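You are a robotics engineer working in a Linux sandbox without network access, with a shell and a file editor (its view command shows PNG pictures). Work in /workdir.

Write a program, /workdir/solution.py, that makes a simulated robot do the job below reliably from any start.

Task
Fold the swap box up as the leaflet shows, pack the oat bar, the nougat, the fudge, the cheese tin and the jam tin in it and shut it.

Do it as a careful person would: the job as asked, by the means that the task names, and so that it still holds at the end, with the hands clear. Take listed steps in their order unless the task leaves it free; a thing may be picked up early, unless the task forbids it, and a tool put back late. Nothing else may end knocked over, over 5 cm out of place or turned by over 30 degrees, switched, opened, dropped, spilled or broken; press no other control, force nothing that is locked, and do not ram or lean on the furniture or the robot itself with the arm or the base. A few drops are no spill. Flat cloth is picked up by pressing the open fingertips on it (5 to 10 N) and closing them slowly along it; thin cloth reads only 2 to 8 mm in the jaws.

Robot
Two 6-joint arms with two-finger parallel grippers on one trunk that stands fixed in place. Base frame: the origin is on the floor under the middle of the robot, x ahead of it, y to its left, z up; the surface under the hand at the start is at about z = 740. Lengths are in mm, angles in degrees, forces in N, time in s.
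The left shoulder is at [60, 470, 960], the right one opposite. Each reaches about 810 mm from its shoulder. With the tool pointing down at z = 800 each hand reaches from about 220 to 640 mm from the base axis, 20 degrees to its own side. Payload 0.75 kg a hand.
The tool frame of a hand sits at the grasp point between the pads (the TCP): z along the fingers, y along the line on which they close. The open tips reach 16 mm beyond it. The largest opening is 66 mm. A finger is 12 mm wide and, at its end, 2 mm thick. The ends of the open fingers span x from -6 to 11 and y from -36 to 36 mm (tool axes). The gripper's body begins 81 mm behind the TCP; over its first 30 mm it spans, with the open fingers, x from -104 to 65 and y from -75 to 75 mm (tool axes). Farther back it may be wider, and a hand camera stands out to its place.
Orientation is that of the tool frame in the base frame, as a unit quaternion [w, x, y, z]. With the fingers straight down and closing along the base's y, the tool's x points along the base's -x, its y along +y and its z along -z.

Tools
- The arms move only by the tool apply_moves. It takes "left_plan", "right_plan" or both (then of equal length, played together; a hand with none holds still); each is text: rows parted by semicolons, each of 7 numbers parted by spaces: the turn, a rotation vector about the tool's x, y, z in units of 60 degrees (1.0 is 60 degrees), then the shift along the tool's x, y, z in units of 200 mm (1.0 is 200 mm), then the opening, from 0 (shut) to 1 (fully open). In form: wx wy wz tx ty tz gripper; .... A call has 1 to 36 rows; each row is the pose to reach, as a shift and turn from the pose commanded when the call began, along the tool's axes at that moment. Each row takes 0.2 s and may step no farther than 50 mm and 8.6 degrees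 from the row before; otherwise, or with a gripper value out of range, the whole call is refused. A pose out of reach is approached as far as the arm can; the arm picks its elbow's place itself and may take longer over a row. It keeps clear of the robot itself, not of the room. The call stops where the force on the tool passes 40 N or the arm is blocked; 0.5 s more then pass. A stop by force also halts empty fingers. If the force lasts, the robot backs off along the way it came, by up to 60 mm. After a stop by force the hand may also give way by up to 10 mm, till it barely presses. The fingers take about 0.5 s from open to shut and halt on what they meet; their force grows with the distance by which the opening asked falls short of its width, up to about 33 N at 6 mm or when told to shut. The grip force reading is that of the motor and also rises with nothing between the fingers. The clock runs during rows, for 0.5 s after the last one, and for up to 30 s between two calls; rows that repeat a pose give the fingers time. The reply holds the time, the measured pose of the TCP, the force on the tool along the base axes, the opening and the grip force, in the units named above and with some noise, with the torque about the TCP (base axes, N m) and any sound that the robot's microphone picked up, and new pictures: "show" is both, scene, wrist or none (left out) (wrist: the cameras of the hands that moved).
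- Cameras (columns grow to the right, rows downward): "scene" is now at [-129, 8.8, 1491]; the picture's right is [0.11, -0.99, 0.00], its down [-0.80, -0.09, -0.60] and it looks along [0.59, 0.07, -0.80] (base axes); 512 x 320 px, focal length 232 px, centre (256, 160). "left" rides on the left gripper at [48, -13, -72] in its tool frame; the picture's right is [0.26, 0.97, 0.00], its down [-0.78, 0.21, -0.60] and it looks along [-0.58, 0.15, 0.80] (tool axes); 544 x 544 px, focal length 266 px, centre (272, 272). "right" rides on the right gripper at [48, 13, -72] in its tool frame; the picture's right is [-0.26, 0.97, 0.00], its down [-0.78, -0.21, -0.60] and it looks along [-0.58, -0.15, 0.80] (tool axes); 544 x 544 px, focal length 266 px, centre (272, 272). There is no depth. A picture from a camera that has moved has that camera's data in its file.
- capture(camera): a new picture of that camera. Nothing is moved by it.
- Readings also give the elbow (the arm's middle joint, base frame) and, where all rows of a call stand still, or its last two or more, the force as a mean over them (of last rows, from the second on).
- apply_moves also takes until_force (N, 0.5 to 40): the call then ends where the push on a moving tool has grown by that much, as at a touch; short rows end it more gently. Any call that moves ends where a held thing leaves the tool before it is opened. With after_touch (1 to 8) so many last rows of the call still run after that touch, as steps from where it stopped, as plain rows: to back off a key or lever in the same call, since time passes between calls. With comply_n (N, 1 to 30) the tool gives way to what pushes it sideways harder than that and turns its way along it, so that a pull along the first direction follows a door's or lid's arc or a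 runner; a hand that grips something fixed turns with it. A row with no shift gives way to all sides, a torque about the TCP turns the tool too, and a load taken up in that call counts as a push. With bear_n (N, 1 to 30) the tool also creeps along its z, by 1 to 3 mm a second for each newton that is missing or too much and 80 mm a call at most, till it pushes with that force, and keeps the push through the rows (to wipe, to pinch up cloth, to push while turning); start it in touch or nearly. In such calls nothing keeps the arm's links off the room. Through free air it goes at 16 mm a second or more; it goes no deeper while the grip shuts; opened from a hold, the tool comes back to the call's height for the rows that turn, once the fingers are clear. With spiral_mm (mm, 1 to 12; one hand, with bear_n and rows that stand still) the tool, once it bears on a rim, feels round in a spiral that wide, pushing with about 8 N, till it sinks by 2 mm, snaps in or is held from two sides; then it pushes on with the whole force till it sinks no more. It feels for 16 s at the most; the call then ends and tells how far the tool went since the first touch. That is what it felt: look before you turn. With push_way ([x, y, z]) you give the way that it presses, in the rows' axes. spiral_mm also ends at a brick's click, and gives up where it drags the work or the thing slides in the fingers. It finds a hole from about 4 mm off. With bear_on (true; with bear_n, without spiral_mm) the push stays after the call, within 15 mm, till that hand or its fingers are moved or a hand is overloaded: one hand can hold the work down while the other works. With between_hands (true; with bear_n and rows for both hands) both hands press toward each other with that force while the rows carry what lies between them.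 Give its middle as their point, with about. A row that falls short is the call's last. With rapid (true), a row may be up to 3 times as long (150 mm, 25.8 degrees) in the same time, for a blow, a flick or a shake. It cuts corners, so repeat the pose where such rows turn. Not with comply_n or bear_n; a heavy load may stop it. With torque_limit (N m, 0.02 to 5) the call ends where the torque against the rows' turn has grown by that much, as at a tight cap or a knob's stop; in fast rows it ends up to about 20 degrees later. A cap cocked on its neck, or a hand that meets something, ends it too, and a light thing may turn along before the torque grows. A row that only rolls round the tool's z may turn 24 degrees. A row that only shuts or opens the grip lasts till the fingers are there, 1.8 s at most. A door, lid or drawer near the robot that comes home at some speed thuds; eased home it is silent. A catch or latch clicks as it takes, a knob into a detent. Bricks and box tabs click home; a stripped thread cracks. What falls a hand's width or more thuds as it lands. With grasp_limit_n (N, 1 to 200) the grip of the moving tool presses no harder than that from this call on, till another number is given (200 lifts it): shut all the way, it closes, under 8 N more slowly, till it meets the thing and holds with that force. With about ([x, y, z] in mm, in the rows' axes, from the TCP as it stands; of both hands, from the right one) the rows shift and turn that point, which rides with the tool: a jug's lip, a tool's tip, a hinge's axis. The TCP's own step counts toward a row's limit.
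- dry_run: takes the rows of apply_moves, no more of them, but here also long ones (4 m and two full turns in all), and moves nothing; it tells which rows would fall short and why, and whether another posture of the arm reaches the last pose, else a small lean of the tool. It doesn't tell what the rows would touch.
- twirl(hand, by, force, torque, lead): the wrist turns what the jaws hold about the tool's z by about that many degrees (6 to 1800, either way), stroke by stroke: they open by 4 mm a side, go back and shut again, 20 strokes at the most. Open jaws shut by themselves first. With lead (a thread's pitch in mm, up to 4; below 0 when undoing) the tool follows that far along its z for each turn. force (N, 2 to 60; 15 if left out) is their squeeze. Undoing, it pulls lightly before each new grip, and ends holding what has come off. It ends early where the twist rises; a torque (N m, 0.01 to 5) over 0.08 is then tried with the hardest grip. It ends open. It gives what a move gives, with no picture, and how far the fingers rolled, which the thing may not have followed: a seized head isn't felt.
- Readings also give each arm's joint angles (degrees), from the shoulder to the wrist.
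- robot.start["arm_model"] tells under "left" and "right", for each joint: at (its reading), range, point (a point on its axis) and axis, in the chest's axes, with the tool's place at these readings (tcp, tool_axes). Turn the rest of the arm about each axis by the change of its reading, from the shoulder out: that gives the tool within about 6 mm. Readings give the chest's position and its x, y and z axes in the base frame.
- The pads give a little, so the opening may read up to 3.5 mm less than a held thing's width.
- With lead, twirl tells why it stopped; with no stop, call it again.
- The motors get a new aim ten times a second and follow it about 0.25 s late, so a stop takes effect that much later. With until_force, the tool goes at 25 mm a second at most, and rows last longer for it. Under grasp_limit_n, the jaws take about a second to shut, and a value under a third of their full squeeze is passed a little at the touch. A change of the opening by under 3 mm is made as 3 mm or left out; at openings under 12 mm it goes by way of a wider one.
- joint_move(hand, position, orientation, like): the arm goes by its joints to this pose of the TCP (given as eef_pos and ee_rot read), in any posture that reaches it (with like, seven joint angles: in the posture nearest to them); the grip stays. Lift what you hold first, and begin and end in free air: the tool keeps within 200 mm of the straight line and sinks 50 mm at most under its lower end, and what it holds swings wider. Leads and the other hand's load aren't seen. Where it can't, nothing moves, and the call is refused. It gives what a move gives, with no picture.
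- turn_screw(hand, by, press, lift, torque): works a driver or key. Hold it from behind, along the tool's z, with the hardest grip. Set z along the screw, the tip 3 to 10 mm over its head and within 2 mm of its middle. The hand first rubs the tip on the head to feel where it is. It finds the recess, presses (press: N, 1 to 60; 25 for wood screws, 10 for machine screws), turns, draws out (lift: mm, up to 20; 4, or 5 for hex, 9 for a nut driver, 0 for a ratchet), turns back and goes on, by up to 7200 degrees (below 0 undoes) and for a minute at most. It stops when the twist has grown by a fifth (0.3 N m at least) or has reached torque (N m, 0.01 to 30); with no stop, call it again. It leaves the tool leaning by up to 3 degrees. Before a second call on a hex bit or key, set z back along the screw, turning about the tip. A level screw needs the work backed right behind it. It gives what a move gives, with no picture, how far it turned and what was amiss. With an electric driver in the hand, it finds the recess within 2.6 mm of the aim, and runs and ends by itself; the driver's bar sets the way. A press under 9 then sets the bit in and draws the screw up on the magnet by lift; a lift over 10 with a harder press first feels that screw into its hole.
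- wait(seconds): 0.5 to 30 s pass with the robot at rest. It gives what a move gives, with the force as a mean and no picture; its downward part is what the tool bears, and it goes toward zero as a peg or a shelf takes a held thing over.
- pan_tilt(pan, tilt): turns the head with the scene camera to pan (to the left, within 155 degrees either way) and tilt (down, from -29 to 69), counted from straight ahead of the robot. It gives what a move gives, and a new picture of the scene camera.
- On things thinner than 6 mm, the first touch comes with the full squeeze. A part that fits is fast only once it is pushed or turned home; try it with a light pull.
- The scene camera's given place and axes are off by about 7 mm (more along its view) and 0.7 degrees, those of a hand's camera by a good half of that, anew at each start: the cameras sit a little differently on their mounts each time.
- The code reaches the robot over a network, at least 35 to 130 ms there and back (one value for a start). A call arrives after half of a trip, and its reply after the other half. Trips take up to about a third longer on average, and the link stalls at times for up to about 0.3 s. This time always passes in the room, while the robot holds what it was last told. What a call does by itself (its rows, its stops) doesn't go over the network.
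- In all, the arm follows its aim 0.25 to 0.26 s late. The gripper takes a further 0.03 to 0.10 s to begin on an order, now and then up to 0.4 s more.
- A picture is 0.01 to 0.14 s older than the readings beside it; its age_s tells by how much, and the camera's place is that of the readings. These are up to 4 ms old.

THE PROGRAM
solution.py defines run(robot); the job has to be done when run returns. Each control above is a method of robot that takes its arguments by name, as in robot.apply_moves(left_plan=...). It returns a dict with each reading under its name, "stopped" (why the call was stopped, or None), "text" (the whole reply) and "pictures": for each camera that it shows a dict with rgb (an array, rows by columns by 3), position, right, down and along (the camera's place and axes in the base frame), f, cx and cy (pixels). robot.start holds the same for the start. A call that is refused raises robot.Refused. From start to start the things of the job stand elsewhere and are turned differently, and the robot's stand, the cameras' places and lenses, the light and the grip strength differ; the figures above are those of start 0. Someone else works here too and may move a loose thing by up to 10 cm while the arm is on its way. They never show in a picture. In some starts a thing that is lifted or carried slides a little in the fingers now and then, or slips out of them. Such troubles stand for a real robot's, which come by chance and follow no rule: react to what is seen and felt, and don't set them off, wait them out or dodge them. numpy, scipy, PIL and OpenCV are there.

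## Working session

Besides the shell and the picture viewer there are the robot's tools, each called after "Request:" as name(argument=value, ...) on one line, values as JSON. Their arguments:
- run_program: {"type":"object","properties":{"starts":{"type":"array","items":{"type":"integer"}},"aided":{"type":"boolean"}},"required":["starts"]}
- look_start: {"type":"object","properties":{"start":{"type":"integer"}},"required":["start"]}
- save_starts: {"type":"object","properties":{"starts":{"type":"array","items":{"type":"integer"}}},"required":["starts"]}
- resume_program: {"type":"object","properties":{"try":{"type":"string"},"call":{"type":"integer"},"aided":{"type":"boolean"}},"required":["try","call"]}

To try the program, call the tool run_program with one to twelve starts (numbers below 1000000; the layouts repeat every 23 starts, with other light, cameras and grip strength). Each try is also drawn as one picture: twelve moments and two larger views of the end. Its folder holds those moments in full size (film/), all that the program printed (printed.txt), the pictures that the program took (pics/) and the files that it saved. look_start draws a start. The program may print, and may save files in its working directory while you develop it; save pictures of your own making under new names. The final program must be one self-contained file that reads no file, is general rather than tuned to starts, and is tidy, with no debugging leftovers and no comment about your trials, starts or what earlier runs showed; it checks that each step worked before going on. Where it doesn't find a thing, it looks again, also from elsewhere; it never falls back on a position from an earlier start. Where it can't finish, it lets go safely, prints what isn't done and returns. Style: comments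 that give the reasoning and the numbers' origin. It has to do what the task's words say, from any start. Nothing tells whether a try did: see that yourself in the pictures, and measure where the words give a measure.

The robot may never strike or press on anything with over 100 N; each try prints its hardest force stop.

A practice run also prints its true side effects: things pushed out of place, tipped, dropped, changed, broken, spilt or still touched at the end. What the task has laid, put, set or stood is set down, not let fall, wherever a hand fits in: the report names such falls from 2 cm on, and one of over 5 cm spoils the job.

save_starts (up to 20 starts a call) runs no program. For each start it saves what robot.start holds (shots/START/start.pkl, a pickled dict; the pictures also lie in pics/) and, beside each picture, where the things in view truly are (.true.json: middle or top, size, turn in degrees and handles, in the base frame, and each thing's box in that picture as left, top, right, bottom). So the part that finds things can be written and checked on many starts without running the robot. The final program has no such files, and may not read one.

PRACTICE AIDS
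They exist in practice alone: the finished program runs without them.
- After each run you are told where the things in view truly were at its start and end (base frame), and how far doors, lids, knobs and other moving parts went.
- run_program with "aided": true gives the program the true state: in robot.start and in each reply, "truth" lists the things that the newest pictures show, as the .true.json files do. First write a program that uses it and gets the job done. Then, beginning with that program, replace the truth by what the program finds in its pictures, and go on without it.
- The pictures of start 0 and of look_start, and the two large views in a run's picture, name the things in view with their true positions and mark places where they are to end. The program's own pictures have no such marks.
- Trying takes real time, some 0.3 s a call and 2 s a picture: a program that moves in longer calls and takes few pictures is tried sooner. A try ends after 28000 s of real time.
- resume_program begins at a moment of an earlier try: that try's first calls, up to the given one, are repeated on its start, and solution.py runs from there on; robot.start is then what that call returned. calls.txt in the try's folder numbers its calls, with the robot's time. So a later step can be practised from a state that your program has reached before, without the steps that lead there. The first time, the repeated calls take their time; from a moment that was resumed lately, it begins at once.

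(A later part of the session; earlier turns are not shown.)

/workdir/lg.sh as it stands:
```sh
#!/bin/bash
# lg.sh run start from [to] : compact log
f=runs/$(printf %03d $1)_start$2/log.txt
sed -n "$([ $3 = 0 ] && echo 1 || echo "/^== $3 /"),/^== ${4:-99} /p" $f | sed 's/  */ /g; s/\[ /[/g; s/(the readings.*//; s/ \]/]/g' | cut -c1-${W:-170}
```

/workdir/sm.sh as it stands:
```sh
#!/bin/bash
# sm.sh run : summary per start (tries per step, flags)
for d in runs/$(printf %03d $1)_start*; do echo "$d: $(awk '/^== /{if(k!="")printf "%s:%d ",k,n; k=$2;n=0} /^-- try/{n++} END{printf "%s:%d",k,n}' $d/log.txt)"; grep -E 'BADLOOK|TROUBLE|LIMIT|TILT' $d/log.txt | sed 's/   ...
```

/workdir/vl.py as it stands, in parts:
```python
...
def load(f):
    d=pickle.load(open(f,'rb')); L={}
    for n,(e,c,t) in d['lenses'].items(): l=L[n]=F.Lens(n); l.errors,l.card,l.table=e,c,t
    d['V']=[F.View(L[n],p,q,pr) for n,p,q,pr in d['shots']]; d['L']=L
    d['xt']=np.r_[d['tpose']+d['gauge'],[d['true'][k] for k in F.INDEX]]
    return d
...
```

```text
truly, at the start (base frame, mm): swap box middle [458.0, 55.0, 741.0], turned 7.0 degrees; oat bar middle [346.0, -203.0, 749.0], turned -112.0 degrees; swap box inside top [457.0, 57.0, 743.0], turned 7.0 degrees; nougat middle [494.0, -229.0, 749.0], turned -87.0 degrees; fudge middle [573.0, -208.0, 748.0], turned -71.0 degrees; cheese tin middle [310.0, -368.0, 749.0], turned -108.0 degrees; jam tin middle [505.0, -368.0, 749.0], turned -56.0 degrees; swap box left side middle [332.0, 40.0, 741.0], turned to 0.0 degrees (shut 90.0, open 0.0); swap box left front ear middle [346.0, -76.0, 741.0], turned to -0.0 degrees (shut 90.0, open 0.0); swap box left back ear middle [319.0, 155.0, 741.0], turned to 0.0 degrees (shut 90.0, open 0.0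); napkin middle [489.0, -630.0, 758.0], its own corners [[439.0, -542.0, 746.0], [400.0, -713.0, 746.0], [579.0, -729.0, 754.0], [580.0, -558.0, 746.0]], 34% lying open; swap box front wall middle [471.0, -60.0, 741.0], turned to -0.0 degrees (shut 90.0, open 0.0); swap box back wall middle [444.0, 171.0, 741.0], turned to -0.0 degrees (shut 90.0, open 0.0); wooden tray middle [490.0, -630.0, 755.0], turned -90.0 degrees; swap box wall top middle [475.0, -88.0, 741.0], turned to -0.0 degrees (shut 90.0, open 0.0); swap box left lid wing middle [315.0, 270.0, 741.0], turned to 0.0 degrees (shut 90.0, open 0.0)
truly, at the end (base frame, mm): swap box middle [337.0, 46.0, 741.0], turned 3.0 degrees; oat bar middle [277.0, 76.0, 752.0], turned -87.0 degrees; swap box inside top [337.0, 48.0, 743.0], turned 3.0 degrees; nougat middle [392.0, 87.0, 752.0], turned -86.0 degrees; fudge middle [332.0, 92.0, 751.0], turned -87.0 degrees; cheese tin middle [295.0, 0.0, 752.0], turned -105.0 degrees; jam tin middle [385.0, 6.0, 752.0], turned -53.0 degrees; swap box wall top middle [342.0, -42.0, 791.0], turned to 82.9 degrees (shut 90.0, open 0.0); swap box front wall middle [342.0, -46.0, 766.0], turned to 89.5 degrees (shut 90.0, open 0.0); swap box inner wall middle [341.0, -38.0, 767.0], turned to 96.2 degrees (shut 90.0, open 0.0); swap box lid flap middle [341.0, -34.0, 764.0], turned to 85.1 degrees (shut 90.0, open 0.0); swap box lid middle [336.0, 53.0, 787.0], turned to 94.6 degrees (shut 90.0, open 0.0); swap box right side middle [438.0, 52.0, 766.0], turned to 90.2 degrees (shut 90.0, open 0.0); swap box right lid wing middle [433.0, 56.0, 768.0], turned to 92.2 degrees (shut 90.0, open 0.0); video camera middle [430.0, 500.0, 780.0], turned -90.0 degrees; swap box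 left side middle [236.0, 41.0, 766.0], turned to 91.0 degrees (shut 90.0, open 0.0)
truly, parts that move: swap box left side turns from 90 (shut) to 0 (open) degrees: 0 at the start, 0 to 161.2 on the way, 91 at the end; swap box left front ear turns from 90 (shut) to 0 (open) degrees: -0 at the start, -78.8 to 172 on the way, 89.6 at the end; swap box left back ear turns from 90 (shut) to 0 (open) degrees: 0 at the start, -78.8 to 172 on the way, 89.5 at the end; swap box front wall turns from 90 (shut) to 0 (open) degrees: -0 at the start, -3.4 to 90.8 on the way, 89.5 at the end; swap box back wall turns from 90 (shut) to 0 (open) degrees: -0 at the start, -3.3 to 90.6 on the way, 87.6 at the end; swap box wall top turns from 90 (shut) to 0 (open) degrees: -0 at the start, -0.5 to 98 on the way, 82.9 at the end; swap box left lid wing turns from 90 (shut) to 0 (open) degrees: 0 at the start, 0 to 172 on the way, 89.1 at the end; swap box inner wall turns from 90 (shut) to 0 (open) degrees: 0 at the start, -0.2 to 109.7 on the way, 96.2 at the end
DONE

start 30: the program ran to its end; ended at 1225 s after 782 calls; force stops 0; side effects: none; picture: runs/085_start30/film.png
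truly, at the start (base frame, mm): swap box middle [425.0, 68.0, 741.0], turned 6.0 degrees; oat bar middle [356.0, -241.0, 749.0], turned -75.0 degrees; swap box inside top [425.0, 70.0, 743.0], turned 6.0 degrees; nougat middle [465.0, -305.0, 749.0], turned -89.0 degrees; fudge middle [507.0, -183.0, 748.0], turned -73.0 degrees; cheese tin middle [425.0, -398.0, 749.0], turned -78.0 degrees; jam tin middle [532.0, -383.0, 749.0], turned -99.0 degrees; swap box left front ear middle [312.0, -63.0, 741.0], turned to -0.0 degrees (shut 90.0, open 0.0); swap box left side middle [300.0, 54.0, 741.0], turned to 0.0 degrees (shut 90.0, open 0.0); swap box front wall middle [438.0, -48.0, 741.0], turned to -0.0 degrees (shut 90.0, open 0.0); swap box wall top middle [441.0, -75.0, 741.0], turned to -0.0 degrees (shut 90.0, open 0.0); swap box left back ear middle [287.0, 169.0, 741.0], turned to 0.0 degrees (shut 90.0, open 0.0); swap box inner wall middle [444.0, -103.0, 741.0], turned to 0.0 degrees (shut 90.0, open 0.0); swap box back wall middle [412.0, 183.0, 741.0], turned to -0.0 degrees (shut 90.0, open 0.0); swap box right front ear middle [563.0, -35.0, 741.0], turned to -0.0 degrees (shut 90.0, open 0.0); swap box right side middle [550.0, 81.0, 741.0], turned to 0.0 degrees (shut 90.0, open 0.0)
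truly, at the end (base frame, mm): swap box middle [332.0, 44.0, 741.0], turned 3.0 degrees; oat bar middle [274.0, 74.0, 752.0], turned -87.0 degrees; swap box inside top [331.0, 45.0, 743.0], turned 3.0 degrees; nougat middle [388.0, 84.0, 752.0], turned -85.0 degrees; fudge middle [331.0, 87.0, 751.0], turned -86.0 degrees; cheese tin middle [292.0, -2.0, 752.0], turned -75.0 degrees; jam tin middle [381.0, 3.0, 752.0], turned -96.0 degrees; swap box wall top middle [337.0, -45.0, 791.0], turned to 83.6 degrees (shut 90.0, open 0.0); swap box front wall middle [337.0, -48.0, 766.0], turned to 89.4 degrees (shut 90.0, open 0.0); swap box inner wall middle [337.0, -41.0, 767.0], turned to 95.6 degrees (shut 90.0, open 0.0); swap box lid flap middle [336.0, -36.0, 764.0], turned to 85.1 degrees (shut 90.0, open 0.0); swap box lid middle [331.0, 51.0, 787.0], turned to 94.6 degrees (shut 90.0, open 0.0); swap box right side middle [433.0, 50.0, 766.0], turned to 89.7 degrees (shut 90.0, open 0.0); swap box right lid wing middle [427.0, 54.0, 768.0], turned to 93.3 degrees (shut 90.0, open 0.0); video camera middle [430.0, 500.0, 780.0], turned -89.0 degrees; swap box left side middle [231.0, 38.0, 766.0], turned to 90.9 degrees (shut 90.0, open 0.0)
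truly, parts that move: swap box left front ear turns from 90 (shut) to 0 (open) degrees: -0 at the start, -78.6 to 172 on the way, 89.6 at the end; swap box left side turns from 90 (shut) to 0 (open) degrees: 0 at the start, 0 to 161.1 on the way, 90.9 at the end; swap box front wall turns from 90 (shut) to 0 (open) degrees: -0 at the start, -0.4 to 90.8 on the way, 89.4 at the end; swap box wall top turns from 90 (shut) to 0 (open) degrees: -0 at the start, -0.5 to 98 on the way, 83.6 at the end; swap box left back ear turns from 90 (shut) to 0 (open) degrees: 0 at the start, -78.6 to 172 on the way, 89.5 at the end; swap box inner wall turns from 90 (shut) to 0 (open) degrees: 0 at the start, -0.2 to 108.9 on the way, 95.6 at the end; swap box back wall turns from 90 (shut) to 0 (open) degrees: -0 at the start, -2.6 to 90.6 on the way, 87.6 at the end; swap box right front ear turns from 90 (shut) to 0 (open) degrees: -0 at the start, -78.8 to 172 on the way, 89.6 at the end
DONE

start 31: the program ran to its end; ended at 1297 s after 792 calls; force stops 0; side effects: none; picture: runs/085_start31/film.png
truly, at the start (base frame, mm): swap box middle [462.0, 86.0, 741.0], turned -14.0 degrees; oat bar middle [299.0, -237.0, 749.0], turned -102.0 degrees; swap box inside top [462.0, 88.0, 743.0], turned -14.0 degrees; nougat middle [428.0, -199.0, 749.0], turned -84.0 degrees; fudge middle [571.0, -197.0, 748.0], turned -61.0 degrees; cheese tin middle [380.0, -296.0, 749.0], turned -73.0 degrees; jam tin middle [493.0, -344.0, 749.0], turned -71.0 degrees; swap box left front ear middle [311.0, 3.0, 741.0], turned to -0.0 degrees (shut 90.0, open 0.0); swap box left side middle [340.0, 117.0, 741.0], turned to 0.0 degrees (shut 90.0, open 0.0); swap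 box front wall middle [434.0, -26.0, 741.0], turned to -0.0 degrees (shut 90.0, open 0.0); swap box wall top middle [427.0, -53.0, 741.0], turned to -0.0 degrees (shut 90.0, open 0.0); swap box inner wall middle [420.0, -80.0, 741.0], turned to 0.0 degrees (shut 90.0, open 0.0); swap box left back ear middle [368.0, 229.0, 741.0], turned to 0.0 degrees (shut 90.0, open 0.0); swap box back wall middle [490.0, 199.0, 741.0], turned to -0.0 degrees (shut 90.0, open 0.0); swap box right front ear middle [556.0, -58.0, 741.0], turned to -0.0 degrees (shut 90.0, open 0.0); swap box right side middle [584.0, 56.0, 741.0], turned to 0.0 degrees (shut 90.0, open 0.0)
truly, at the end (base frame, mm): swap box middle [329.0, 48.0, 741.0], turned 2.0 degrees; oat bar middle [271.0, 78.0, 752.0], turned -87.0 degrees; swap box inside top [329.0, 49.0, 743.0], turned 2.0 degrees; nougat middle [382.0, 87.0, 752.0], turned -87.0 degrees; fudge middle [329.0, 94.0, 751.0], turned -86.0 degrees; cheese tin middle [289.0, 2.0, 752.0], turned -71.0 degrees; jam tin middle [373.0, 6.0, 752.0], turned -70.0 degrees; swap box wall top middle [333.0, -41.0, 791.0], turned to 82.5 degrees (shut 90.0, open 0.0); swap box front wall middle [333.0, -44.0, 766.0], turned to 89.5 degrees (shut 90.0, open 0.0); swap box inner wall middle [333.0, -37.0, 767.0], turned to 96.6 degrees (shut 90.0, open 0.0); swap box lid flap middle [333.0, -32.0, 764.0], turned to 85.2 degrees (shut 90.0, open 0.0); swap box lid middle [329.0, 55.0, 787.0], turned to 94.6 degrees (shut 90.0, open 0.0); swap box right side middle [430.0, 52.0, 766.0], turned to 90.8 degrees (shut 90.0, open 0.0); swap box right lid wing middle [425.0, 56.0, 768.0], turned to 91.6 degrees (shut 90.0, open 0.0); swap box left side middle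 [228.0, 43.0, 766.0], turned to 90.7 degrees (shut 90.0, open 0.0); swap box left lid wing middle [232.0, 48.0, 768.0], turned to 91.0 degrees (shut 90.0, open 0.0)
truly, parts that move: swap box left front ear turns from 90 (shut) to 0 (open) degrees: -0 at the start, -73.8 to 172 on the way, 89.6 at the end; swap box left side turns from 90 (shut) to 0 (open) degrees: 0 at the start, 0 to 159.6 on the way, 90.7 at the end; swap box front wall turns from 90 (shut) to 0 (open) degrees: -0 at the start, -0.7 to 91 on the way, 89.5 at the end; swap box wall top turns from 90 (shut) to 0 (open) degrees: -0 at the start, -0.5 to 98.3 on the way, 82.5 at the end; swap box inner wall turns from 90 (shut) to 0 (open) degrees: 0 at the start, -0.2 to 110.1 on the way, 96.6 at the end; swap box left back ear turns from 90 (shut) to 0 (open) degrees: 0 at the start, -73.8 to 172 on the way, 89.5 at the end; swap box back wall turns from 90 (shut) to 0 (open) degrees: -0 at the start, -2.3 to 90.6 on the way, 87.6 at the end; swap box right front ear turns from 90 (shut) to 0 (open) degrees: -0 at the start, -76.4 to 172 on the way, 89.6 at the end
DONE

start 32: the program ran to its end; ended at 1311 s after 836 calls; force stops 1, the hardest at 40 N; side effects: none; picture: runs/085_start32/film.png
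truly, at the start (base frame, mm): swap box middle [425.0, 46.0, 741.0], turned 26.0 degrees; oat bar middle [278.0, -175.0, 749.0], turned -89.0 degrees; swap box inside top [424.0, 47.0, 743.0], turned 26.0 degrees; nougat middle [375.0, -233.0, 749.0], turned -75.0 degrees; fudge middle [534.0, -214.0, 748.0], turned -109.0 degrees; cheese tin middle [342.0, -323.0, 749.0], turned -77.0 degrees; jam tin middle [495.0, -328.0, 749.0], turned -103.0 degrees; swap box left side middle [312.0, -10.0, 741.0], turned to 0.0 degrees (shut 90.0, open 0.0); swap box left back ear middle [261.0, 94.0, 741.0], turned to 0.0 degrees (shut 90.0, open 0.0); swap box left front ear middle [364.0, -115.0, 741.0], turned to -0.0 degrees (shut 90.0, open 0.0); swap box back wall middle [373.0, 150.0, 741.0], turned to -0.0 degrees (shut 90.0, open 0.0); swap box left lid wing middle [219.0, 201.0, 741.0], turned to 0.0 degrees (shut 90.0, open 0.0); swap box front wall middle [476.0, -59.0, 741.0], turned to -0.0 degrees (shut 90.0, open 0.0); swap box wall top middle [489.0, -84.0, 741.0], turned to -0.0 degrees (shut 90.0, open 0.0); napkin middle [489.0, -580.0, 758.0], its own corners [[439.0, -492.0, 746.0], [400.0, -663.0, 746.0], [579.0, -679.0, 754.0], [580.0, -508.0, 746.0]], 34% lying open; swap box lid middle [324.0, 249.0, 741.0], turned to 0.0 degrees (shut 90.0, open 0.0)
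truly, at the end (base frame, mm): swap box middle [341.0, 48.0, 741.0], turned 3.0 degrees; oat bar middle [284.0, 81.0, 752.0], turned -87.0 degrees; swap box inside top [341.0, 50.0, 743.0], turned 3.0 degrees; nougat middle [394.0, 88.0, 752.0], turned -88.0 degrees; fudge middle [338.0, 91.0, 751.0], turned -88.0 degrees; cheese tin middle [298.0, 3.0, 752.0], turned -76.0 degrees; jam tin middle [387.0, 8.0, 752.0], turned -100.0 degrees; swap box wall top middle [345.0, -40.0, 791.0], turned to 83.4 degrees (shut 90.0, open 0.0); swap box front wall middle [345.0, -43.0, 766.0], turned to 89.5 degrees (shut 90.0, open 0.0); swap box inner wall middle [345.0, -36.0, 767.0], turned to 95.7 degrees (shut 90.0, open 0.0); swap box lid flap middle [345.0, -32.0, 764.0], turned to 85.2 degrees (shut 90.0, open 0.0); swap box lid middle [341.0, 55.0, 787.0], turned to 94.6 degrees (shut 90.0, open 0.0); swap box right side middle [443.0, 53.0, 766.0], turned to 90.7 degrees (shut 90.0, open 0.0); swap box right lid wing middle [437.0, 57.0, 768.0], turned to 92.4 degrees (shut 90.0, open 0.0); swap box left side middle [240.0, 44.0, 766.0], turned to 90.0 degrees (shut 90.0, open 0.0); swap box left lid wing middle [245.0, 49.0, 768.0], turned to 91.9 degrees (shut 90.0, open 0.0)
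truly, parts that move: swap box left side turns from 90 (shut) to 0 (open) degrees: 0 at the start, 0 to 161.1 on the way, 90 at the end; swap box left back ear turns from 90 (shut) to 0 (open) degrees: 0 at the start, -78.6 to 172 on the way, 89.4 at the end; swap box left front ear turns from 90 (shut) to 0 (open) degrees: -0 at the start, -78.6 to 172.1 on the way, 89.6 at the end; swap box back wall turns from 90 (shut) to 0 (open) degrees: -0 at the start, -6.6 to 90.5 on the way, 87.6 at the end; swap box left lid wing turns from 90 (shut) to 0 (open) degrees: 0 at the start, -0.1 to 172 on the way, 91.9 at the end; swap box front wall turns from 90 (shut) to 0 (open) degrees: -0 at the start, -1 to 91.2 on the way, 89.5 at the end; swap box wall top turns from 90 (shut) to 0 (open) degrees: -0 at the start, -0.6 to 98.2 on the way, 83.4 at the end; swap box lid turns from 90 (shut) to 0 (open) degrees: 0 at the start, -8.2 to 94.7 on the way, 94.6 at the end
Backing off: stopped in row 3 (left hand): the force on the tool passed its limit at 40 N (the readings are from after the stop); the commanded pose is now the measured one
DONE

start 34: the program ran to its end; ended at 1658 s after 1041 calls; force stops 6, the hardest at 42 N; side effects: none; picture: runs/085_start34/film.png
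truly, at the start (base frame, mm): swap box middle [384.0, 97.0, 741.0], turned 32.0 degrees; oat bar middle [256.0, -239.0, 749.0], turned -86.0 degrees; swap box inside top [383.0, 98.0, 743.0], turned 32.0 degrees; nougat middle [423.0, -178.0, 749.0], turned -78.0 degrees; fudge middle [504.0, -129.0, 748.0], turned -76.0 degrees; cheese tin middle [292.0, -355.0, 749.0], turned -76.0 degrees; jam tin middle [400.0, -337.0, 749.0], turned -53.0 degrees; swap box left side middle [276.0, 31.0, 741.0], turned to 0.0 degrees (shut 90.0, open 0.0); napkin middle [439.0, -580.0, 758.0], its own corners [[389.0, -492.0, 746.0], [350.0, -663.0, 746.0], [529.0, -679.0, 754.0], [530.0, -508.0, 746.0]], 34% lying open; wooden tray middle [440.0, -580.0, 755.0], turned -90.0 degrees; swap box left front ear middle [338.0, -69.0, 741.0], turned to -0.0 degrees (shut 90.0, open 0.0); swap box left back ear middle [216.0, 129.0, 741.0], turned to 0.0 degrees (shut 90.0, open 0.0); swap box front wall middle [444.0, -2.0, 741.0], turned to -0.0 degrees (shut 90.0, open 0.0); swap box back wall middle [323.0, 196.0, 741.0], turned to -0.0 degrees (shut 90.0, open 0.0); swap box wall top middle [459.0, -26.0, 741.0], turned to -0.0 degrees (shut 90.0, open 0.0); swap box inner wall middle [473.0, -49.0, 741.0], turned to -0.0 degrees (shut 90.0, open 0.0)
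truly, at the end (base frame, mm): swap box middle [339.0, 45.0, 741.0], turned 1.0 degrees; oat bar middle [283.0, 77.0, 752.0], turned -89.0 degrees; swap box inside top [338.0, 47.0, 743.0], turned 1.0 degrees; nougat middle [396.0, 83.0, 752.0], turned -89.0 degrees; fudge middle [338.0, 88.0, 751.0], turned -89.0 degrees; cheese tin middle [296.0, -2.0, 752.0], turned -78.0 degrees; jam tin middle [386.0, -2.0, 752.0], turned -53.0 degrees; swap box wall top middle [340.0, -43.0, 791.0], turned to 85.1 degrees (shut 90.0, open 0.0); swap box front wall middle [340.0, -47.0, 766.0], turned to 89.4 degrees (shut 90.0, open 0.0); swap box inner wall middle [340.0, -40.0, 767.0], turned to 94.0 degrees (shut 90.0, open 0.0); swap box left front ear middle [268.0, -45.0, 767.0], turned to 89.6 degrees (shut 90.0, open 0.0); swap box lid flap middle [332.0, 364.0, 792.0], turned to 57.6 degrees (shut 90.0, open 0.0); swap box right lid wing middle [430.0, 273.0, 779.0], turned to 92.9 degrees (shut 90.0, open 0.0); swap box lid middle [334.0, 271.0, 759.0], turned to 5.6 degrees (shut 90.0, open 0.0); swap box left lid wing middle [231.0, 269.0, 778.0], turned to 73.0 degrees (shut 90.0, open 0.0); swap box right side middle [440.0, 47.0, 766.0], turned to 89.7 degrees (shut 90.0, open 0.0)
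truly, parts that move: swap box left side turns from 90 (shut) to 0 (open) degrees: 0 at the start, 0 to 161.4 on the way, 89 at the end; swap box left front ear turns from 90 (shut) to 0 (open) degrees: -0 at the start, -78.8 to 172 on the way, 89.6 at the end; swap box left back ear turns from 90 (shut) to 0 (open) degrees: 0 at the start, -78.8 to 172 on the way, 94.4 at the end; swap box front wall turns from 90 (shut) to 0 (open) degrees: -0 at the start, -1.9 to 91.2 on the way, 89.4 at the end; swap box back wall turns from 90 (shut) to 0 (open) degrees: -0 at the start, -2.3 to 90.8 on the way, 3.9 at the end; swap box wall top turns from 90 (shut) to 0 (open) degrees: -0 at the start, -0.6 to 97.8 on the way, 85.1 at the end; swap box inner wall turns from 90 (shut) to 0 (open) degrees: -0 at the start, -0.2 to 110.1 on the way, 94 at the end; swap box right front ear turns from 90 (shut) to 0 (open) degrees: -0 at the start, -74.8 to 172 on the way, 89.6 at the end
Backing off: stopped in row 12 (left hand): the force on the tool passed its limit at 40 N (the readings are from after the stop); the commanded pose is now the measured one
Backing off: stopped in row 12 (left hand): the force on the tool passed its limit at 40 N (the readings are from after the stop); the commanded pose is now the measured one
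Backing off: stopped in row 12 (left hand): the force on the tool passed its limit at 40 N (the readings are from after the stop); the commanded pose is now the measured one
Backing off: stopped in row 12 (left hand): the force on the tool passed its limit at 40 N (the readings are from after the stop); the commanded pose is now the measured one
Backing off: stopped in row 12 (left hand): the force on the tool passed its limit at 40 N (the readings are from after the stop); the commanded pose is now the measured one
Backing off: stopped in row 8 (left hand): the force on the tool passed its limit at 42 N (the readings are from after the stop); the commanded pose is now the measured one
Backing off: a pose is out of reach
Backing off: a pose is out of reach
NOT DONE 18 shutting the lid @ 832

start 35: the program ran to its end; ended at 1287 s after 835 calls; force stops 0; side effects: none; picture: runs/085_start35/film.png
truly, at the start (base frame, mm): swap box middle [378.0, 57.0, 741.0], turned -4.0 degrees; oat bar middle [305.0, -211.0, 749.0], turned -65.0 degrees; swap box inside top [378.0, 59.0, 743.0], turned -4.0 degrees; nougat middle [401.0, -229.0, 749.0], turned -69.0 degrees; fudge middle [490.0, -221.0, 748.0], turned -107.0 degrees; cheese tin middle [315.0, -351.0, 749.0], turned -80.0 degrees; jam tin middle [459.0, -330.0, 749.0], turned -60.0 degrees; swap box left side middle [252.0, 65.0, 741.0], turned to 0.0 degrees (shut 90.0, open 0.0); swap box front wall middle [371.0, -59.0, 741.0], turned to -0.0 degrees (shut 90.0, open 0.0); swap box wall top middle [369.0, -87.0, 741.0], turned to -0.0 degrees (shut 90.0, open 0.0); swap box back wall middle [385.0, 173.0, 741.0], turned to -0.0 degrees (shut 90.0, open 0.0); swap box left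 front ear middle [245.0, -52.0, 741.0], turned to -0.0 degrees (shut 90.0, open 0.0); swap box right side middle [504.0, 49.0, 741.0], turned to 0.0 degrees (shut 90.0, open 0.0); swap box inner wall middle [368.0, -114.0, 741.0], turned to 0.0 degrees (shut 90.0, open 0.0); swap box left back ear middle [259.0, 180.0, 741.0], turned to 0.0 degrees (shut 90.0, open 0.0); swap box right front ear middle [497.0, -68.0, 741.0], turned to -0.0 degrees (shut 90.0, open 0.0)
truly, at the end (base frame, mm): swap box middle [333.0, 49.0, 741.0], turned 3.0 degrees; oat bar middle [278.0, 81.0, 752.0], turned -86.0 degrees; swap box inside top [333.0, 50.0, 743.0], turned 3.0 degrees; nougat middle [386.0, 85.0, 752.0], turned -86.0 degrees; fudge middle [332.0, 88.0, 751.0], turned -87.0 degrees; cheese tin middle [294.0, 2.0, 752.0], turned -77.0 degrees; jam tin middle [383.0, 5.0, 752.0], turned -56.0 degrees; swap box wall top middle [338.0, -40.0, 791.0], turned to 83.3 degrees (shut 90.0, open 0.0); swap box front wall middle [339.0, -43.0, 766.0], turned to 89.5 degrees (shut 90.0, open 0.0); swap box inner wall middle [338.0, -36.0, 767.0], turned to 95.8 degrees (shut 90.0, open 0.0); swap box lid flap middle [338.0, -31.0, 764.0], turned to 85.1 degrees (shut 90.0, open 0.0); swap box lid middle [333.0, 56.0, 787.0], turned to 94.6 degrees (shut 90.0, open 0.0); swap box right side middle [435.0, 55.0, 766.0], turned to 89.6 degrees (shut 90.0, open 0.0); swap box right lid wing middle [429.0, 59.0, 768.0], turned to 92.3 degrees (shut 90.0, open 0.0); swap box left side middle [232.0, 43.0, 766.0], turned to 90.8 degrees (shut 90.0, open 0.0); swap box left lid wing middle [237.0, 48.0, 768.0], turned to 92.0 degrees (shut 90.0, open 0.0)
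truly, parts that move: swap box left side turns from 90 (shut) to 0 (open) degrees: 0 at the start, 0 to 161 on the way, 90.8 at the end; swap box front wall turns from 90 (shut) to 0 (open) degrees: -0 at the start, -1.4 to 90.7 on the way, 89.5 at the end; swap box wall top turns from 90 (shut) to 0 (open) degrees: -0 at the start, -0.7 to 97.9 on the way, 83.3 at the end; swap box back wall turns from 90 (shut) to 0 (open) degrees: -0 at the start, -2.3 to 90.6 on the way, 87.6 at the end; swap box left front ear turns from 90 (shut) to 0 (open) degrees: -0 at the start, -78.1 to 172.1 on the way, 89.6 at the end; swap box right side turns from 90 (shut) to 0 (open) degrees: 0 at the start, 0 to 161.4 on the way, 89.6 at the end; swap box inner wall turns from 90 (shut) to 0 (open) degrees: 0 at the start, -0.4 to 109.7 on the way, 95.8 at the end; swap box left back ear turns from 90 (shut) to 0 (open) degrees: 0 at the start, -78.1 to 172 on the way, 89.5 at the end
DONE
```

```bash
cd /workdir
for s in 23 24 25 26 27 28 29 30 31 32 34 35; do ./sm.sh 85 0 2>/dev/null | grep "start$s:" ; done; W=150 ./lg.sh 85 23 15 15 | head -24
```

```text
runs/085_start23: 0:1 1:3 2:2 3:2 4:2 5:2 6:2 7:2 8:2 9:1 10:2 11:2 12:1 13:1 14:1 15:8
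runs/085_start24: 0:1 1:2 2:2 3:2 4:2 5:2 6:2 7:2 8:1 9:1 10:2 11:2 12:1 13:1 14:1 15:1 16:1 17:1 18:1 DONE:0
runs/085_start25: 0:1 1:2 2:2 3:2 4:2 5:2 6:2 7:2 8:1 9:1 10:2 11:2 12:1 13:1 14:2 15:1 16:1 17:1 18:1 DONE:0
runs/085_start26: 0:1 1:2 2:2 3:2 4:2 5:2 6:2 7:2 8:1 9:1 10:2 11:2 12:1 13:2 14:1 15:1 16:1 17:1 18:1 DONE:0
runs/085_start27: 0:1 1:2 2:2 3:2 4:2 5:2 6:2 7:2 8:1 9:1 10:2 11:2 12:1 13:1 14:1 15:1 16:1 17:2 18:8
runs/085_start28: 0:1 1:2 2:2 3:2 4:2 5:2 6:2 7:2 8:1 9:1 10:2 11:2 12:1 13:2 14:1 15:1 16:1 17:1 18:1 DONE:0
runs/085_start29: 0:1 1:2 2:2 3:2 4:2 5:2 6:2 7:2 8:1 9:1 10:2 11:2 12:1 13:1 14:1 15:1 16:1 17:1 18:1 DONE:0
runs/085_start30: 0:1 1:2 2:2 3:2 4:2 5:2 6:2 7:2 8:1 9:1 10:2 11:2 12:1 13:1 14:1 15:1 16:1 17:1 18:1 DONE:0
runs/085_start31: 0:1 1:2 2:2 3:2 4:2 5:2 6:2 7:2 8:1 9:1 10:2 11:2 12:1 13:1 14:1 15:1 16:1 17:1 18:1 DONE:0
runs/085_start32: 0:1 1:2 2:2 3:2 4:2 5:2 6:2 7:3 8:1 9:1 10:2 11:2 12:1 13:1 14:1 15:1 16:1 17:1 18:1 DONE:0
runs/085_start34: 0:1 1:2 2:2 3:2 4:2 5:2 6:2 7:2 8:1 9:1 10:2 11:2 12:1 13:1 14:1 15:1 16:1 17:1 18:8
runs/085_start35: 0:1 1:2 2:2 3:2 4:2 5:2 6:2 7:2 8:1 9:1 10:2 11:2 12:1 13:1 14:1 15:1 16:1 17:1 18:1 DONE:0
== 15 packing the fudge @601 t1203
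-- try @601
#604 sight fudge [452. -247.] 96 mark 0.46 uv[105. -295.] d[-7.5 -0.2] z748.0 yaw-93.0 tilt0
#606 sight fudge [458. -245.] 87 mark 0.42 uv[111. -293.] d[-1.5 1.8] z748.0 yaw-93.0 tilt0
#610 sight fudge [453. -251.] 87 mark 0.38 uv[106. -299.] d[-6.5 -4.2] z748.0 yaw-93.0 tilt0
#612 sight fudge [452. -244.] 93 mark 0.46 uv[106. -292.] d[-7.5 2.8] z748.0 yaw-93.0 tilt0
#614 sight fudge [348. -397.] 141 mark 0.43 uv[-3. -442.] d[-111.5 -150.2] z748.0 yaw-93.0 tilt0
#616 sight fudge [702. -130.] 45 mark 0.35 uv[359. -186.] d[242.5 116.8] z748.0 yaw-93.0 tilt0
#619 inspect:1805<pack R e[0 -1 0] F[1 0 4] w65.8 
#619 sight fudge [458. -251.] 88 mark 0.42 uv[111. -299.] d[-1.5 -4.2] z748.0 yaw-93.0 tilt0
#619 sight fudge [458. -251.] 88 mark 0.42 uv[111. -299.] d[-1.5 -4.2] z748.0 yaw-93.0 tilt0
#620 inspect:1805<pack R e[0 -1 0] F[10 4 -4] w65.8 
#620 sight fudge [458. -252.] 88 mark 0.41 uv[111. -300.] d[-1.5 -5.2] z748.0 yaw-93.0 tilt0
#620 sight fudge [458. -252.] 88 mark 0.41 uv[111. -300.] d[-1.5 -5.2] z748.0 yaw-93.0 tilt0
-- try @620
#622 sight fudge [452. -246.] 94 mark 0.46 uv[105. -294.] d[-7.5 0.8] z748.0 yaw-93.0 tilt0
#624 sight fudge [461. -267.] 52 mark 0.31 uv[114. -316.] d[1.5 -20.2] z748.0 yaw-93.0 tilt0
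#628 sight fudge [480. -237.] 168 mark 0.34 uv[134. -286.] d[20.5 9.8] z748.0 yaw-93.0 tilt0
#630 sight fudge [483. -15.] 96 mark 0.32 uv[143. -64.] d[23.5 231.8] z748.0 yaw-93.0 tilt0
#632 sight fudge [348. -397.] 141 mark 0.42 uv[-3. -442.] d[-111.5 -150.2] z748.0 yaw-93.0 tilt0
#634 sight fudge [704. -130.] 48 mark 0.38 uv[361. -186.] d[244.5 116.8] z748.0 yaw-93.0 tilt0
#637 inspect:1805<pack R e[0 1 0] F[1 1 3] w65.8 
#637 sight fudge [458. -252.] 88 mark 0.44 uv[111. -300.] d[-1.5 -5.2] z748.0 yaw-93.0 tilt0
#637 sight fudge [458. -252.] 88 mark 0.44 uv[111. -300.] d[-1.5 -5.2] z748.0 yaw-93.0 tilt0
```

```bash
cd /workdir && W=165 ./lg.sh 85 27 17 18 | head -110
```

```text
== 17 packing the jam tin @578 t1132
-- try @578
#582 inspect:1805<pack R e[0 1 -1] F[2 0 3] w66.0 
#582 sight jam tin [518. -331.] 90 mark 0.84 uv[170. -385.] d[-2.3 -0.6] z749.0 yaw-74.0 tilt0
#583 pack:1886 R e[0 3 -1] F[2 1 2] w66.0 
#584 pack:1889 R e[0 3 -1] F[2 1 4] w66.0 
#585 pack:1890 R e[-1 1 -3] F[1 1 2] w0.0 
#585 TROUBLE the jam tin isn't in the jaws ['pack:1895']
#588 look [337 47 2] d[0.6 -1.8 0.3] 132/139 103/108 
-- try @588
#593 sight jam tin [532. -274.] 90 mark 0.89 uv[183. -328.] d[-3.3 0.4] z749.0 yaw-76.0 tilt0
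#596 inspect:1805<pack R e[0 -1 0] F[2 1 3] w65.7 
#596 sight jam tin [535. -274.] 90 mark 0.86 uv[186. -328.] d[-0.3 0.4] z749.0 yaw-76.0 tilt0
#597 pack:1886 R e[0 -1 0] F[1 1 3] w65.7 
#598 pack:1889 R e[0 -1 -1] F[0 -1 3] w65.7 
#599 pack:1890 R e[-1 -2 -3] F[-7 -3 2] w50.6 
#600 pack:1890 R e[-1 -2 -3] F[-8 -3 2] w50.6 
#601 pack:1898 R e[-1 -2 -1] F[-9 -13 2] w50.6 
#602 pack:1901 R e[-1 -2 -18] F[-5 -7 7] w50.6 
#603 pack:1901 R e[-1 -1 0] F[-9 -13 5] w50.6 
#604 pack:1903 R e[0 -1 0] F[-9 -13 2] w58.6 
#605 pack:1904 R e[-1 -2 3] F[0 -1 -6] w58.6 
#606 inspect:1805<pack R e[0 -1 3] F[1 1 -2] w65.6 
#606 sight jam tin [385. 5.9] 90 mark 0.83 uv[46. -43.] d[1.7 2.2] z752.0 yaw-75.0 tilt0
== 18 shutting the lid @606 t1184
```

```bash
cd /workdir && sed -n '/^== 18/,$p' runs/085_start27/log.txt | sed 's/  */ /g' | cut -c1-150 | head -75
```

```text
== 18 shutting the lid @606 t1184
-- try @606
#608 look [336 50 2] d[-1.2 0.9 -0. ] 111/120 134/134 68/77 
#613 pinch_wall:1293<swing_lid R e[ 0 1 -3] F[3 3 6] w8.3 
#614 pinch_wall:1293<swing_lid R e[ 0 1 -3] F[3 3 6] w8.3 
#615 reach:1181<swing_lid L e[ 0 -1 -3] F[0 0 3] w0.0 box[327 52 2]
#617 swing_lid:1958<shut L e[ 1 -2 2] F[3 1 3] w0.0 
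#618 swing_lid:1959<shut R e[ 1 0 -3] F[-2 -3 6] w8.3 
#619 swing_lid:1960<shut L e[2 1 5] F[-4 6 3] w0.0 lid=16
#620 swing_lid:1963<shut R e[ 1 1 -1] F[2 2 3] w32.3 
#621 swing_lid:1966<shut L e[ 1 -2 8] F[-3 5 4] w0.0 bw=91 lid=56
#622 swing_lid:1968<shut R e[ 0 1 -2] F[ 6 3 -7] w32.3 
#623 swing_lid:1969<shut L e[ 2 -3 8] F[-4 5 4] w0.0 lid=62
#624 swing_lid:1970<shut R e[-2 2 0] F[2 3 4] w0.0 lid=70
#625 swing_lid:1972<shut L e[ 2 -2 3] F[ 6 -4 -6] w0.0 
#626 tuck_flap:1992<shut R e[-1 1 0] F[0 0 3] w0.0 
#627 tuck_flap:1994<shut L e[ 1 -2 5] F[-5 5 0] w65.7 
#628 tuck_flap:1995<shut L e[1 0 0] F[-5 6 2] w65.7 box[328 48 2]
#629 tuck_flap:1996<shut L e[ -2 0 -13] F[-4 5 13] w66.0 
#630 tuck_flap:1996<shut L e[-2 0 0] F[-3 5 12] w66.0 
#631 tuck_flap:1997<shut L e[-2 0 0] F[ 2 4 16] w65.6 
#632 tuck_flap:1998<shut R e[-1 1 1] F[ 8 12 -1] w53.4 
#633 tuck_flap:2000<shut R e[-8 8 3] F[ 7 6 -4] w37.4 bw=89 flap=124
#634 tuck_flap:2000<shut R e[-9 6 1] F[ 4 4 -1] w37.1 flap=120
#635 tuck_flap:2000<shut R e[-8 6 1] F[5 7 0] w37.5 flap=119
#636 tuck_flap:2000<shut R e[1 0 1] F[3 5 0] w37.5 flap=114 box[334 45 3]
#637 tuck_flap:2002<shut R e[3 0 1] F[ 0 -1 0] w37.0 lid=82 flap=112 !!stopped in row 8 (right hand): the held thing left the tool; the commanded pose
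#638 tuck_flap:2002<shut L e[0 0 0] F[ 1 2 20] w65.8 
#639 tuck_flap:2002<shut R e[ 3 -1 0] F[ 0 1 -1] w36.9 flap=111
#640 tuck_flap:2003<shut R e[ 4 7 19] F[ -6 -11 11] w56.6 Lbe=89 Rbe=89 bw=86 flap=88
#641 shut:1931 R e[ 4 8 26] F[ -9 -15 20] w55.8 
#642 shut:1932 R e[ 3 6 27] F[-1 1 14] w57.4 lid=80
#643 shut:1932 R e[3 6 0] F[ 1 0 14] w57.4 
#644 shut:1933 R e[3 7 0] F[ 3 6 21] w57.1 
#645 withdraw:1205<back_off R e[ 3 3 -1] F[ -6 -11 6] w65.7 wt=86 iw=93
#646 withdraw:1206<back_off R e[ 2 2 -5] F[ 0 1 -6] w66.0 
#647 withdraw:1205<back_off L e[ 1 -1 0] F[-4 4 2] w65.6 lid=72 flap=68
#648 withdraw:1206<back_off L e[ 2 -3 0] F[ 5 -5 -6] w65.7 
#650 park:1187<leave R e[ 2 2 -7] F[ 8 5 -1] w66.0 bw=51 lid=47
#652 shut:1940 R e[ 1 2 -7] F[ 5 3 -1] w66.0 
#654 look [344 44 2] d[-2. -0.2 0.2] 122/170 149/179 bw:8/51? lid:94/47 flap:2/67 BADLOOK
-- try @654
#656 look [343 42 3] d[-2.3 -1.8 1. ] 144/198 50/111 
#656 TROUBLE a pose is out of reach ['reach:1181', 'shut']
#659 look [348 42 2] d[ 2.4 -2.3 0. ] 116/172 128/182 bw:7/51? lid:95/47 flap:-1/67 BADLOOK
-- try @659
#662 TROUBLE the box can't be made out ['look:1135', 'shut']
#662 look [348 42 2] d[ 2.2 -2.3 0.1] 104/158 53/114 
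#665 look [348 42 2] d[ 2.5 -2.3 -0. ] 95/154 130/185 
-- try @665
#668 look [344 42 2] d[-1.7 -2.3 -0.2] 103/144 53/113 
#669 reach:1181<shut R e[-1 0 1] F[ -6 -11 -1] w0.0 bw=44 lid=42
#670 tuck_flap:1992<shut R e[2 2 1] F[2 2 3] w0.0 
#671 tuck_flap:1994<shut L e[ 1 -33 41] F[-11 1 33] w66.0 Lbe=117 lid=108 flap=134 Lw=103 Rw=102 box[392 64 14]
#672 tuck_flap:1995<shut L e[ 5 3 139] F[0 1 0] w66.0 lid=110 flap=114 Lw=108 Rw=105 box[399 76 18] !!stopped in row 2 (left hand): the force on the t
#672 TROUBLE stopped in row 2 (left hand): the force on the tool passed its limit at 47 N (the readings are from after the stop); the commanded pose i
#673 withdraw:1205<back_off L e[ 0 -3 4] F[-3 3 0] w65.8 flap=94
#674 withdraw:1206<back_off L e[ 0 -3 7] F[ 2 -1 -5] w65.7 Lbe=94 lid=83 flap=77 Lw=93 Rw=93
#675 rise:1173<back_off L e[ 0 -1 8] F[ 1 -2 -5] w65.7 lid=56 flap=73
#677 park:1187<reach R e[3 1 8] F[ 8 6 -2] w0.0 bw=18
#680 look [411 75 18] d[ 1.4 -1.4 0.1] 107/115 152/173 bw:13/18 lid:62/56 flap:55/73 BADLOOK
-- try @680
#683 look [409 74 18] d[ 0.1 -2.2 0. ] 190/202 102/109 
#684 reach:1181<pinch_wall R e[-3 2 3] F[-11 -7 0] w28.3 Rbe=93
#686 pinch_wall:1293<carry R e[ 4 2 -1] F[7 5 7] w8.4 
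#687 pinch_wall:1293<carry R e[ 4 2 -1] F[7 5 6] w8.4 
#688 carry:1309<shut R e[ 5 0 -2] F[ 8 12 -7] w8.4 box[328 51 2]
#689 release_wall:1298<carry R e[ 5 0 -2] F[ 9 12 -6] w8.4 
#690 release_wall:1299<carry R e[ 5 0 -2] F[3 4 0] w26.4 
#693 look [338 49 2] d[-0.7 -1.1 0.3] 115/130 95/96 42/42 
#697 pinch_wall:1293<swing_lid R e[ 2 1 -2] F[3 1 7] w8.4 
#698 pinch_wall:1293<swing_lid R e[ 2 1 -2] F[3 4 5] w8.4 
#701 swing_lid:1958<shut L e[-1 -2 1] F[-3 1 4] w0.0 
#702 swing_lid:1959<shut R e[ 2 1 -2] F[-1 -1 8] w8.4 
#702 TROUBLE the hands would meet ['swing_lid:1960', 'shut']
```

```bash
cd /workdir && sed -n '/^== 18/,$p' runs/085_start34/log.txt | sed 's/  */ /g' | cut -c1-150 | head -32; grep -E "look" runs/085_start34/log.txt | tail -22 | head -14 | sed 's/  */ /g' | cut -c1-150
```

```text
== 18 shutting the lid @592 t1182
-- try @592
#594 look [335 48 3] d[ 0.2 0.6 -0.1] 135/141 152/152 69/80 
#599 pinch_wall:1293<swing_lid R e[-1 1 -2] F[1 3 8] w8.6 
#600 pinch_wall:1293<swing_lid R e[-1 1 -2] F[2 4 8] w8.6 
#603 swing_lid:1958<shut L e[ 1 2 -1] F[2 1 3] w0.0 
#604 swing_lid:1959<shut R e[-1 1 -2] F[-3 -4 10] w8.6 
#605 swing_lid:1960<shut L e[ 2 3 -5] F[-4 7 1] w0.0 lid=16
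#606 swing_lid:1963<shut R e[ 1 0 -1] F[1 2 3] w32.4 
#607 swing_lid:1966<shut L e[17 -2 38] F[1 1 1] w10.1 lid=40 box[345 35 1] !!stopped in row 12 (left hand): the force on the tool passed its limit at 
#607 TROUBLE stopped in row 12 (left hand): the force on the tool passed its limit at 40 N (the readings are from after the stop); the commanded pose 
#608 withdraw:1205<back_off L e[2 0 1] F[ 1 2 -1] w30.0 bw=91 box[339 35 3]
#609 withdraw:1206<back_off L e[-2 -2 5] F[ 5 -7 -5] w30.0 lid=31
#610 rise:1173<back_off L e[-2 -2 6] F[ 0 0 -4] w30.0 lid=28
#611 withdraw:1205<back_off R e[-1 0 -1] F[-1 0 -1] w52.3 
#612 withdraw:1206<back_off R e[1 4 7] F[ 6 6 -8] w52.3 
#614 reach:1181<aim_camera L e[-4 -2 7] F[-2 10 -3] w65.9 lid=16 box[293 47 4]
#615 TROUBLE the box can't be made out ['look:1135', 'recover']
#615 look [335 48 3] d[41.7 -1.1 -0.9] 61/86 43/160 25/130 bw:26/91? lid:0/16 flap:56/58 BADLOOK
#619 look [293 44 4] d[-0.5 -4.7 0.1] 123/146 115/145 Ls:90/91? Lfe:90/90? Lbe:95/94? Rs:90/90 Rfe:90/90? Rbe:89/93 fw:94/90 wt:89/83 iw:97/96 bw:50/9
-- try @619
#621 look [292 46 4] d[-1.2 -3.4 -0.1] 123/145 86/100 
#624 reach:1183<pinch_wall R e[2 4 0] F[1 1 3] w28.5 bw=39
#625 pinch_wall:1293<carry R e[ 2 4 -1] F[2 3 7] w8.6 
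#626 pinch_wall:1293<carry R e[ 2 4 -1] F[2 3 8] w8.6 
#627 carry:1309<shut R e[ 2 3 -1] F[ -7 -10 0] w8.6 box[334 51 3]
#628 release_wall:1298<carry R e[ 2 3 -1] F[ -7 -10 2] w8.6 
#629 release_wall:1299<carry R e[4 3 0] F[-7 -9 2] w26.5 
#632 look [334 50 4] d[-0.7 -2.8 -0. ] 154/181 144/169 
#636 pinch_wall:1293<swing_lid R e[ 4 2 -2] F[-1 0 6] w8.6 
#637 pinch_wall:1293<swing_lid R e[ 4 2 -2] F[0 1 5] w8.6 
#640 swing_lid:1958<shut L e[ 0 -2 1] F[3 1 4] w0.0 
#619 look [293 44 4] d[-0.5 -4.7 0.1] 123/146 115/145 Ls:90/91? Lfe:90/90? Lbe:95/94? Rs:90/90 Rfe:90/90? Rbe:89/93 fw:94/90 wt:89/83 iw:97/96 bw:50/9
#621 look [292 46 4] d[-1.2 -3.4 -0.1] 123/145 86/100 
#632 look [334 50 4] d[-0.7 -2.8 -0. ] 154/181 144/169 
#651 look [350 38 2] d[ 0.2 -4.3 0.3] 111/129 123/141 bw:47/38? lid:2/17 flap:59/57 BADLOOK
#653 look [351 35 2] d[ 1.1 -7.5 0.2] 153/207 135/166 BADLOOK
#663 look [342 41 1] d[ 1.8 -7.8 0.4] 158/200 136/168 BADLOOK
#682 look [354 31 -1] d[ 0.1 -3.6 0.4] 128/131 131/149 bw:49/38? lid:4/18 flap:58/57 BADLOOK
#685 look [354 32 -1] d[-0.6 -2.3 -0. ] 214/237 142/168 
#696 look [341 47 2] d[-0.3 -2.8 0.1] 173/199 142/168 
#715 look [356 37 -1] d[ 0.1 -3.5 0.5] 148/160 126/145 bw:45/39? lid:8/18 flap:57/57 BADLOOK
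#718 look [357 36 -1] d[ 0.8 -4.7 0.1] 212/239 144/169 BADLOOK
#728 look [338 45 2] d[ 0.2 -4.7 0.3] 156/184 141/166 BADLOOK
#747 look [352 35 0] d[ 0.1 -4. 0.6] 118/120 133/145 bw:42/39? lid:12/18 flap:55/57 BADLOOK
#750 look [352 35 -1] d[ 0.3 -3.9 0.1] 211/239 151/168 
```

```bash
cd /workdir && sed -n '/^== 10/,/^== 13/p' runs/085_start34/log.txt | grep -E "Lw|Rw|==|Ls|Lbe" | sed 's/  */ /g' | cut -c1-150; sed -n '/^== 13/,/^== 18/p' runs/085_start34/log.txt | grep -E "Lw|Rw|Ls|Lbe|bw=" | sed 's/  */ /g' | cut -c1-150;  sed -n '/^== 18/,$p' runs/085_start34/log.txt | grep -E "Lw=|Rw=|Ls=|Lbe=|Rs=" | sed 's/  */ /g' | cut -c1-150 | head; python3 - <<'E'
import pickle,glob
for r in sorted(glob.glob('runs/08[45]_start*')):
    H=pickle.load(open(r+'/state.pkl','rb')); s=[v for v in H.values() if v['step']==18]
    if s: t=s[0]['D'][1]; print(r[5:],' '.join(f"{k[0]}{k.split('_')[-1][0]}{t[k]:.1f}" for k in('left_side','left_back_ear','left_wing','right_side','right_back_ear','right_wing','wall_top','inner_wall','flap','back_wall')))
E
```

```text
== 10 right_wing @425 t856
#437 wing:1604 L e[ 2 3 -4] F[12 -1 -8] w2.0 bw=34 lid=-7 flap=-26 Rw=119 box[400 38 3]
#438 wing:1605 L e[-1 0 0] F[ 0 -1 -6] w30.0 bw=30 flap=-10 Rw=60
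#441 look [401 39 3] d[ 0.7 -0.2 0.2] 144/148 158/158 7/17 bw:27/30 Rw:59/60 
#446 squeeze:1574<wing L e[6 5 3] F[13 3 -3] w28.9 bw=33 lid=-0 flap=-6 Rw=103 box[398 40 5]
#447 squeeze:1574<wing L e[5 6 2] F[11 2 -2] w28.9 Rw=105
#448 squeeze:1574<wing L e[3 5 1] F[12 4 -2] w28.9 Rw=110
#449 squeeze:1574<wing L e[1 2 1] F[7 3 0] w28.9 Rw=113
#450 squeeze:1576<wing L e[ 3 3 -1] F[11 1 -6] w4.3 bw=35 lid=-4 Rw=172
#451 squeeze:1581<wing L e[-1 0 0] F[ 1 0 -6] w65.9 bw=30 Rw=93
#454 look [399 43 6] d[1.1 0.1 0.1] 147/151 162/162 16/17 bw:27/30 Rw:92/93 
== 11 left_wing @454 t919
#479 wing:1604 L e[ 0 1 -1] F[-3 -1 3] w2.0 bw=26 lid=0 flap=-18 Lw=122
#480 wing:1605 L e[-2 0 -2] F[ 0 0 -6] w30.0 flap=-10 Lw=62
#483 look [434 40 2] d[ 1. -0.3 -0.1] 144/148 160/160 10/18 bw:24/26 Lw:62/62? 
#488 squeeze:1574<wing L e[-6 2 -4] F[-7 4 -2] w28.9 bw=29 Lw=100 box[435 36 0]
#490 squeeze:1576<wing L e[-4 2 -4] F[-9 2 4] w3.1 lid=-3 flap=-6 Lw=172
#494 look [438 37 -1] d[ 1.6 -0.2 -0.1] 141/147 158/159 20/29 bw:24/26 Lw:79/172? 
== 12 flap @494 t996
== 13 packing the oat bar @503 t1016
#516 look [333 47 2] d[ 0.4 -0.8 -0.1] 137/141 150/150 38/38 Lw=79 
#644 swing_lid:1966<shut L e[14 -8 44] F[0 1 2] w0.4 Ls=89 lid=41 Lw=73 box[350 40 1] !!stopped in row 12 (left hand): the force on the tool passed it
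084_start1 ls88.6 le91.8 lw92.2 rs88.9 re92.1 rw92.6 wt78.3 iw100.6 ff56.7 bw26.6
084_start10 ls90.9 le92.2 lw93.1 rs89.5 re95.5 rw93.0 wt82.6 iw96.5 ff56.3 bw26.9
084_start13 ls90.4 le92.8 lw92.2 rs89.0 re91.9 rw92.9 wt82.2 iw96.9 ff56.2 bw26.7
084_start14 ls89.9 le90.3 lw92.5 rs90.9 re91.7 rw92.5 wt82.8 iw96.3 ff56.2 bw26.9
084_start15 ls91.1 le90.9 lw94.7 rs90.2 re92.3 rw94.1 wt83.2 iw95.9 ff56.6 bw26.2
084_start16 ls91.3 le92.3 lw91.9 rs89.0 re92.9 rw91.7 wt82.4 iw96.7 ff56.8 bw27.0
084_start17 ls89.0 le91.7 lw93.9 rs91.3 re94.3 rw93.1 wt87.0 iw92.2 ff57.5 bw25.8
084_start18 ls90.1 le92.2 lw89.0 rs91.3 re91.6 rw93.2 wt82.3 iw96.8 ff56.1 bw26.8
084_start19 ls89.8 le89.7 lw92.0 rs89.4 re94.9 rw92.4 wt82.2 iw96.9 ff56.9 bw26.7
084_start6 ls90.0 le90.7 lw93.9 rs90.6 re94.3 rw93.3 wt83.4 iw95.7 ff56.8 bw25.8
084_start7 ls90.0 le94.7 lw92.7 rs88.8 re93.5 rw94.2 wt82.1 iw97.0 ff57.3 bw26.5
085_start24 ls89.7 le95.1 lw92.5 rs88.7 re92.6 rw93.4 wt81.1 iw98.0 ff56.4 bw27.0
085_start25 ls90.6 le95.2 lw92.2 rs90.2 re93.0 rw93.6 wt81.7 iw97.4 ff57.2 bw26.4
085_start26 ls90.4 le90.0 lw92.2 rs88.8 re92.5 rw94.1 wt83.5 iw95.6 ff57.0 bw26.5
085_start27 ls90.3 le92.3 lw92.5 rs90.8 re92.2 rw93.0 wt82.4 iw96.7 ff56.1 bw27.3
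085_start28 ls91.0 le91.1 lw94.5 rs89.8 re95.4 rw92.4 wt82.4 iw96.7 ff56.1 bw27.2
085_start29 ls91.0 le89.6 lw87.6 rs90.2 re95.2 rw92.8 wt82.7 iw96.4 ff57.3 bw26.6
085_start30 ls91.0 le94.5 lw94.1 rs88.8 re93.1 rw93.8 wt82.4 iw96.7 ff57.5 bw25.9
085_start31 ls90.8 le92.1 lw91.5 rs90.9 re95.7 rw92.1 wt82.3 iw96.8 ff55.7 bw27.5
085_start32 ls90.0 le89.5 lw92.4 rs90.8 re92.7 rw92.9 wt82.5 iw96.6 ff57.4 bw25.6
085_start34 ls91.3 le93.8 lw78.9 rs89.9 re92.3 rw93.2 wt82.7 iw96.4 ff57.5 bw26.5
085_start35 ls90.9 le89.5 lw92.4 rs89.5 re92.1 rw92.7 wt82.9 iw96.2 ff57.3 bw25.8
```

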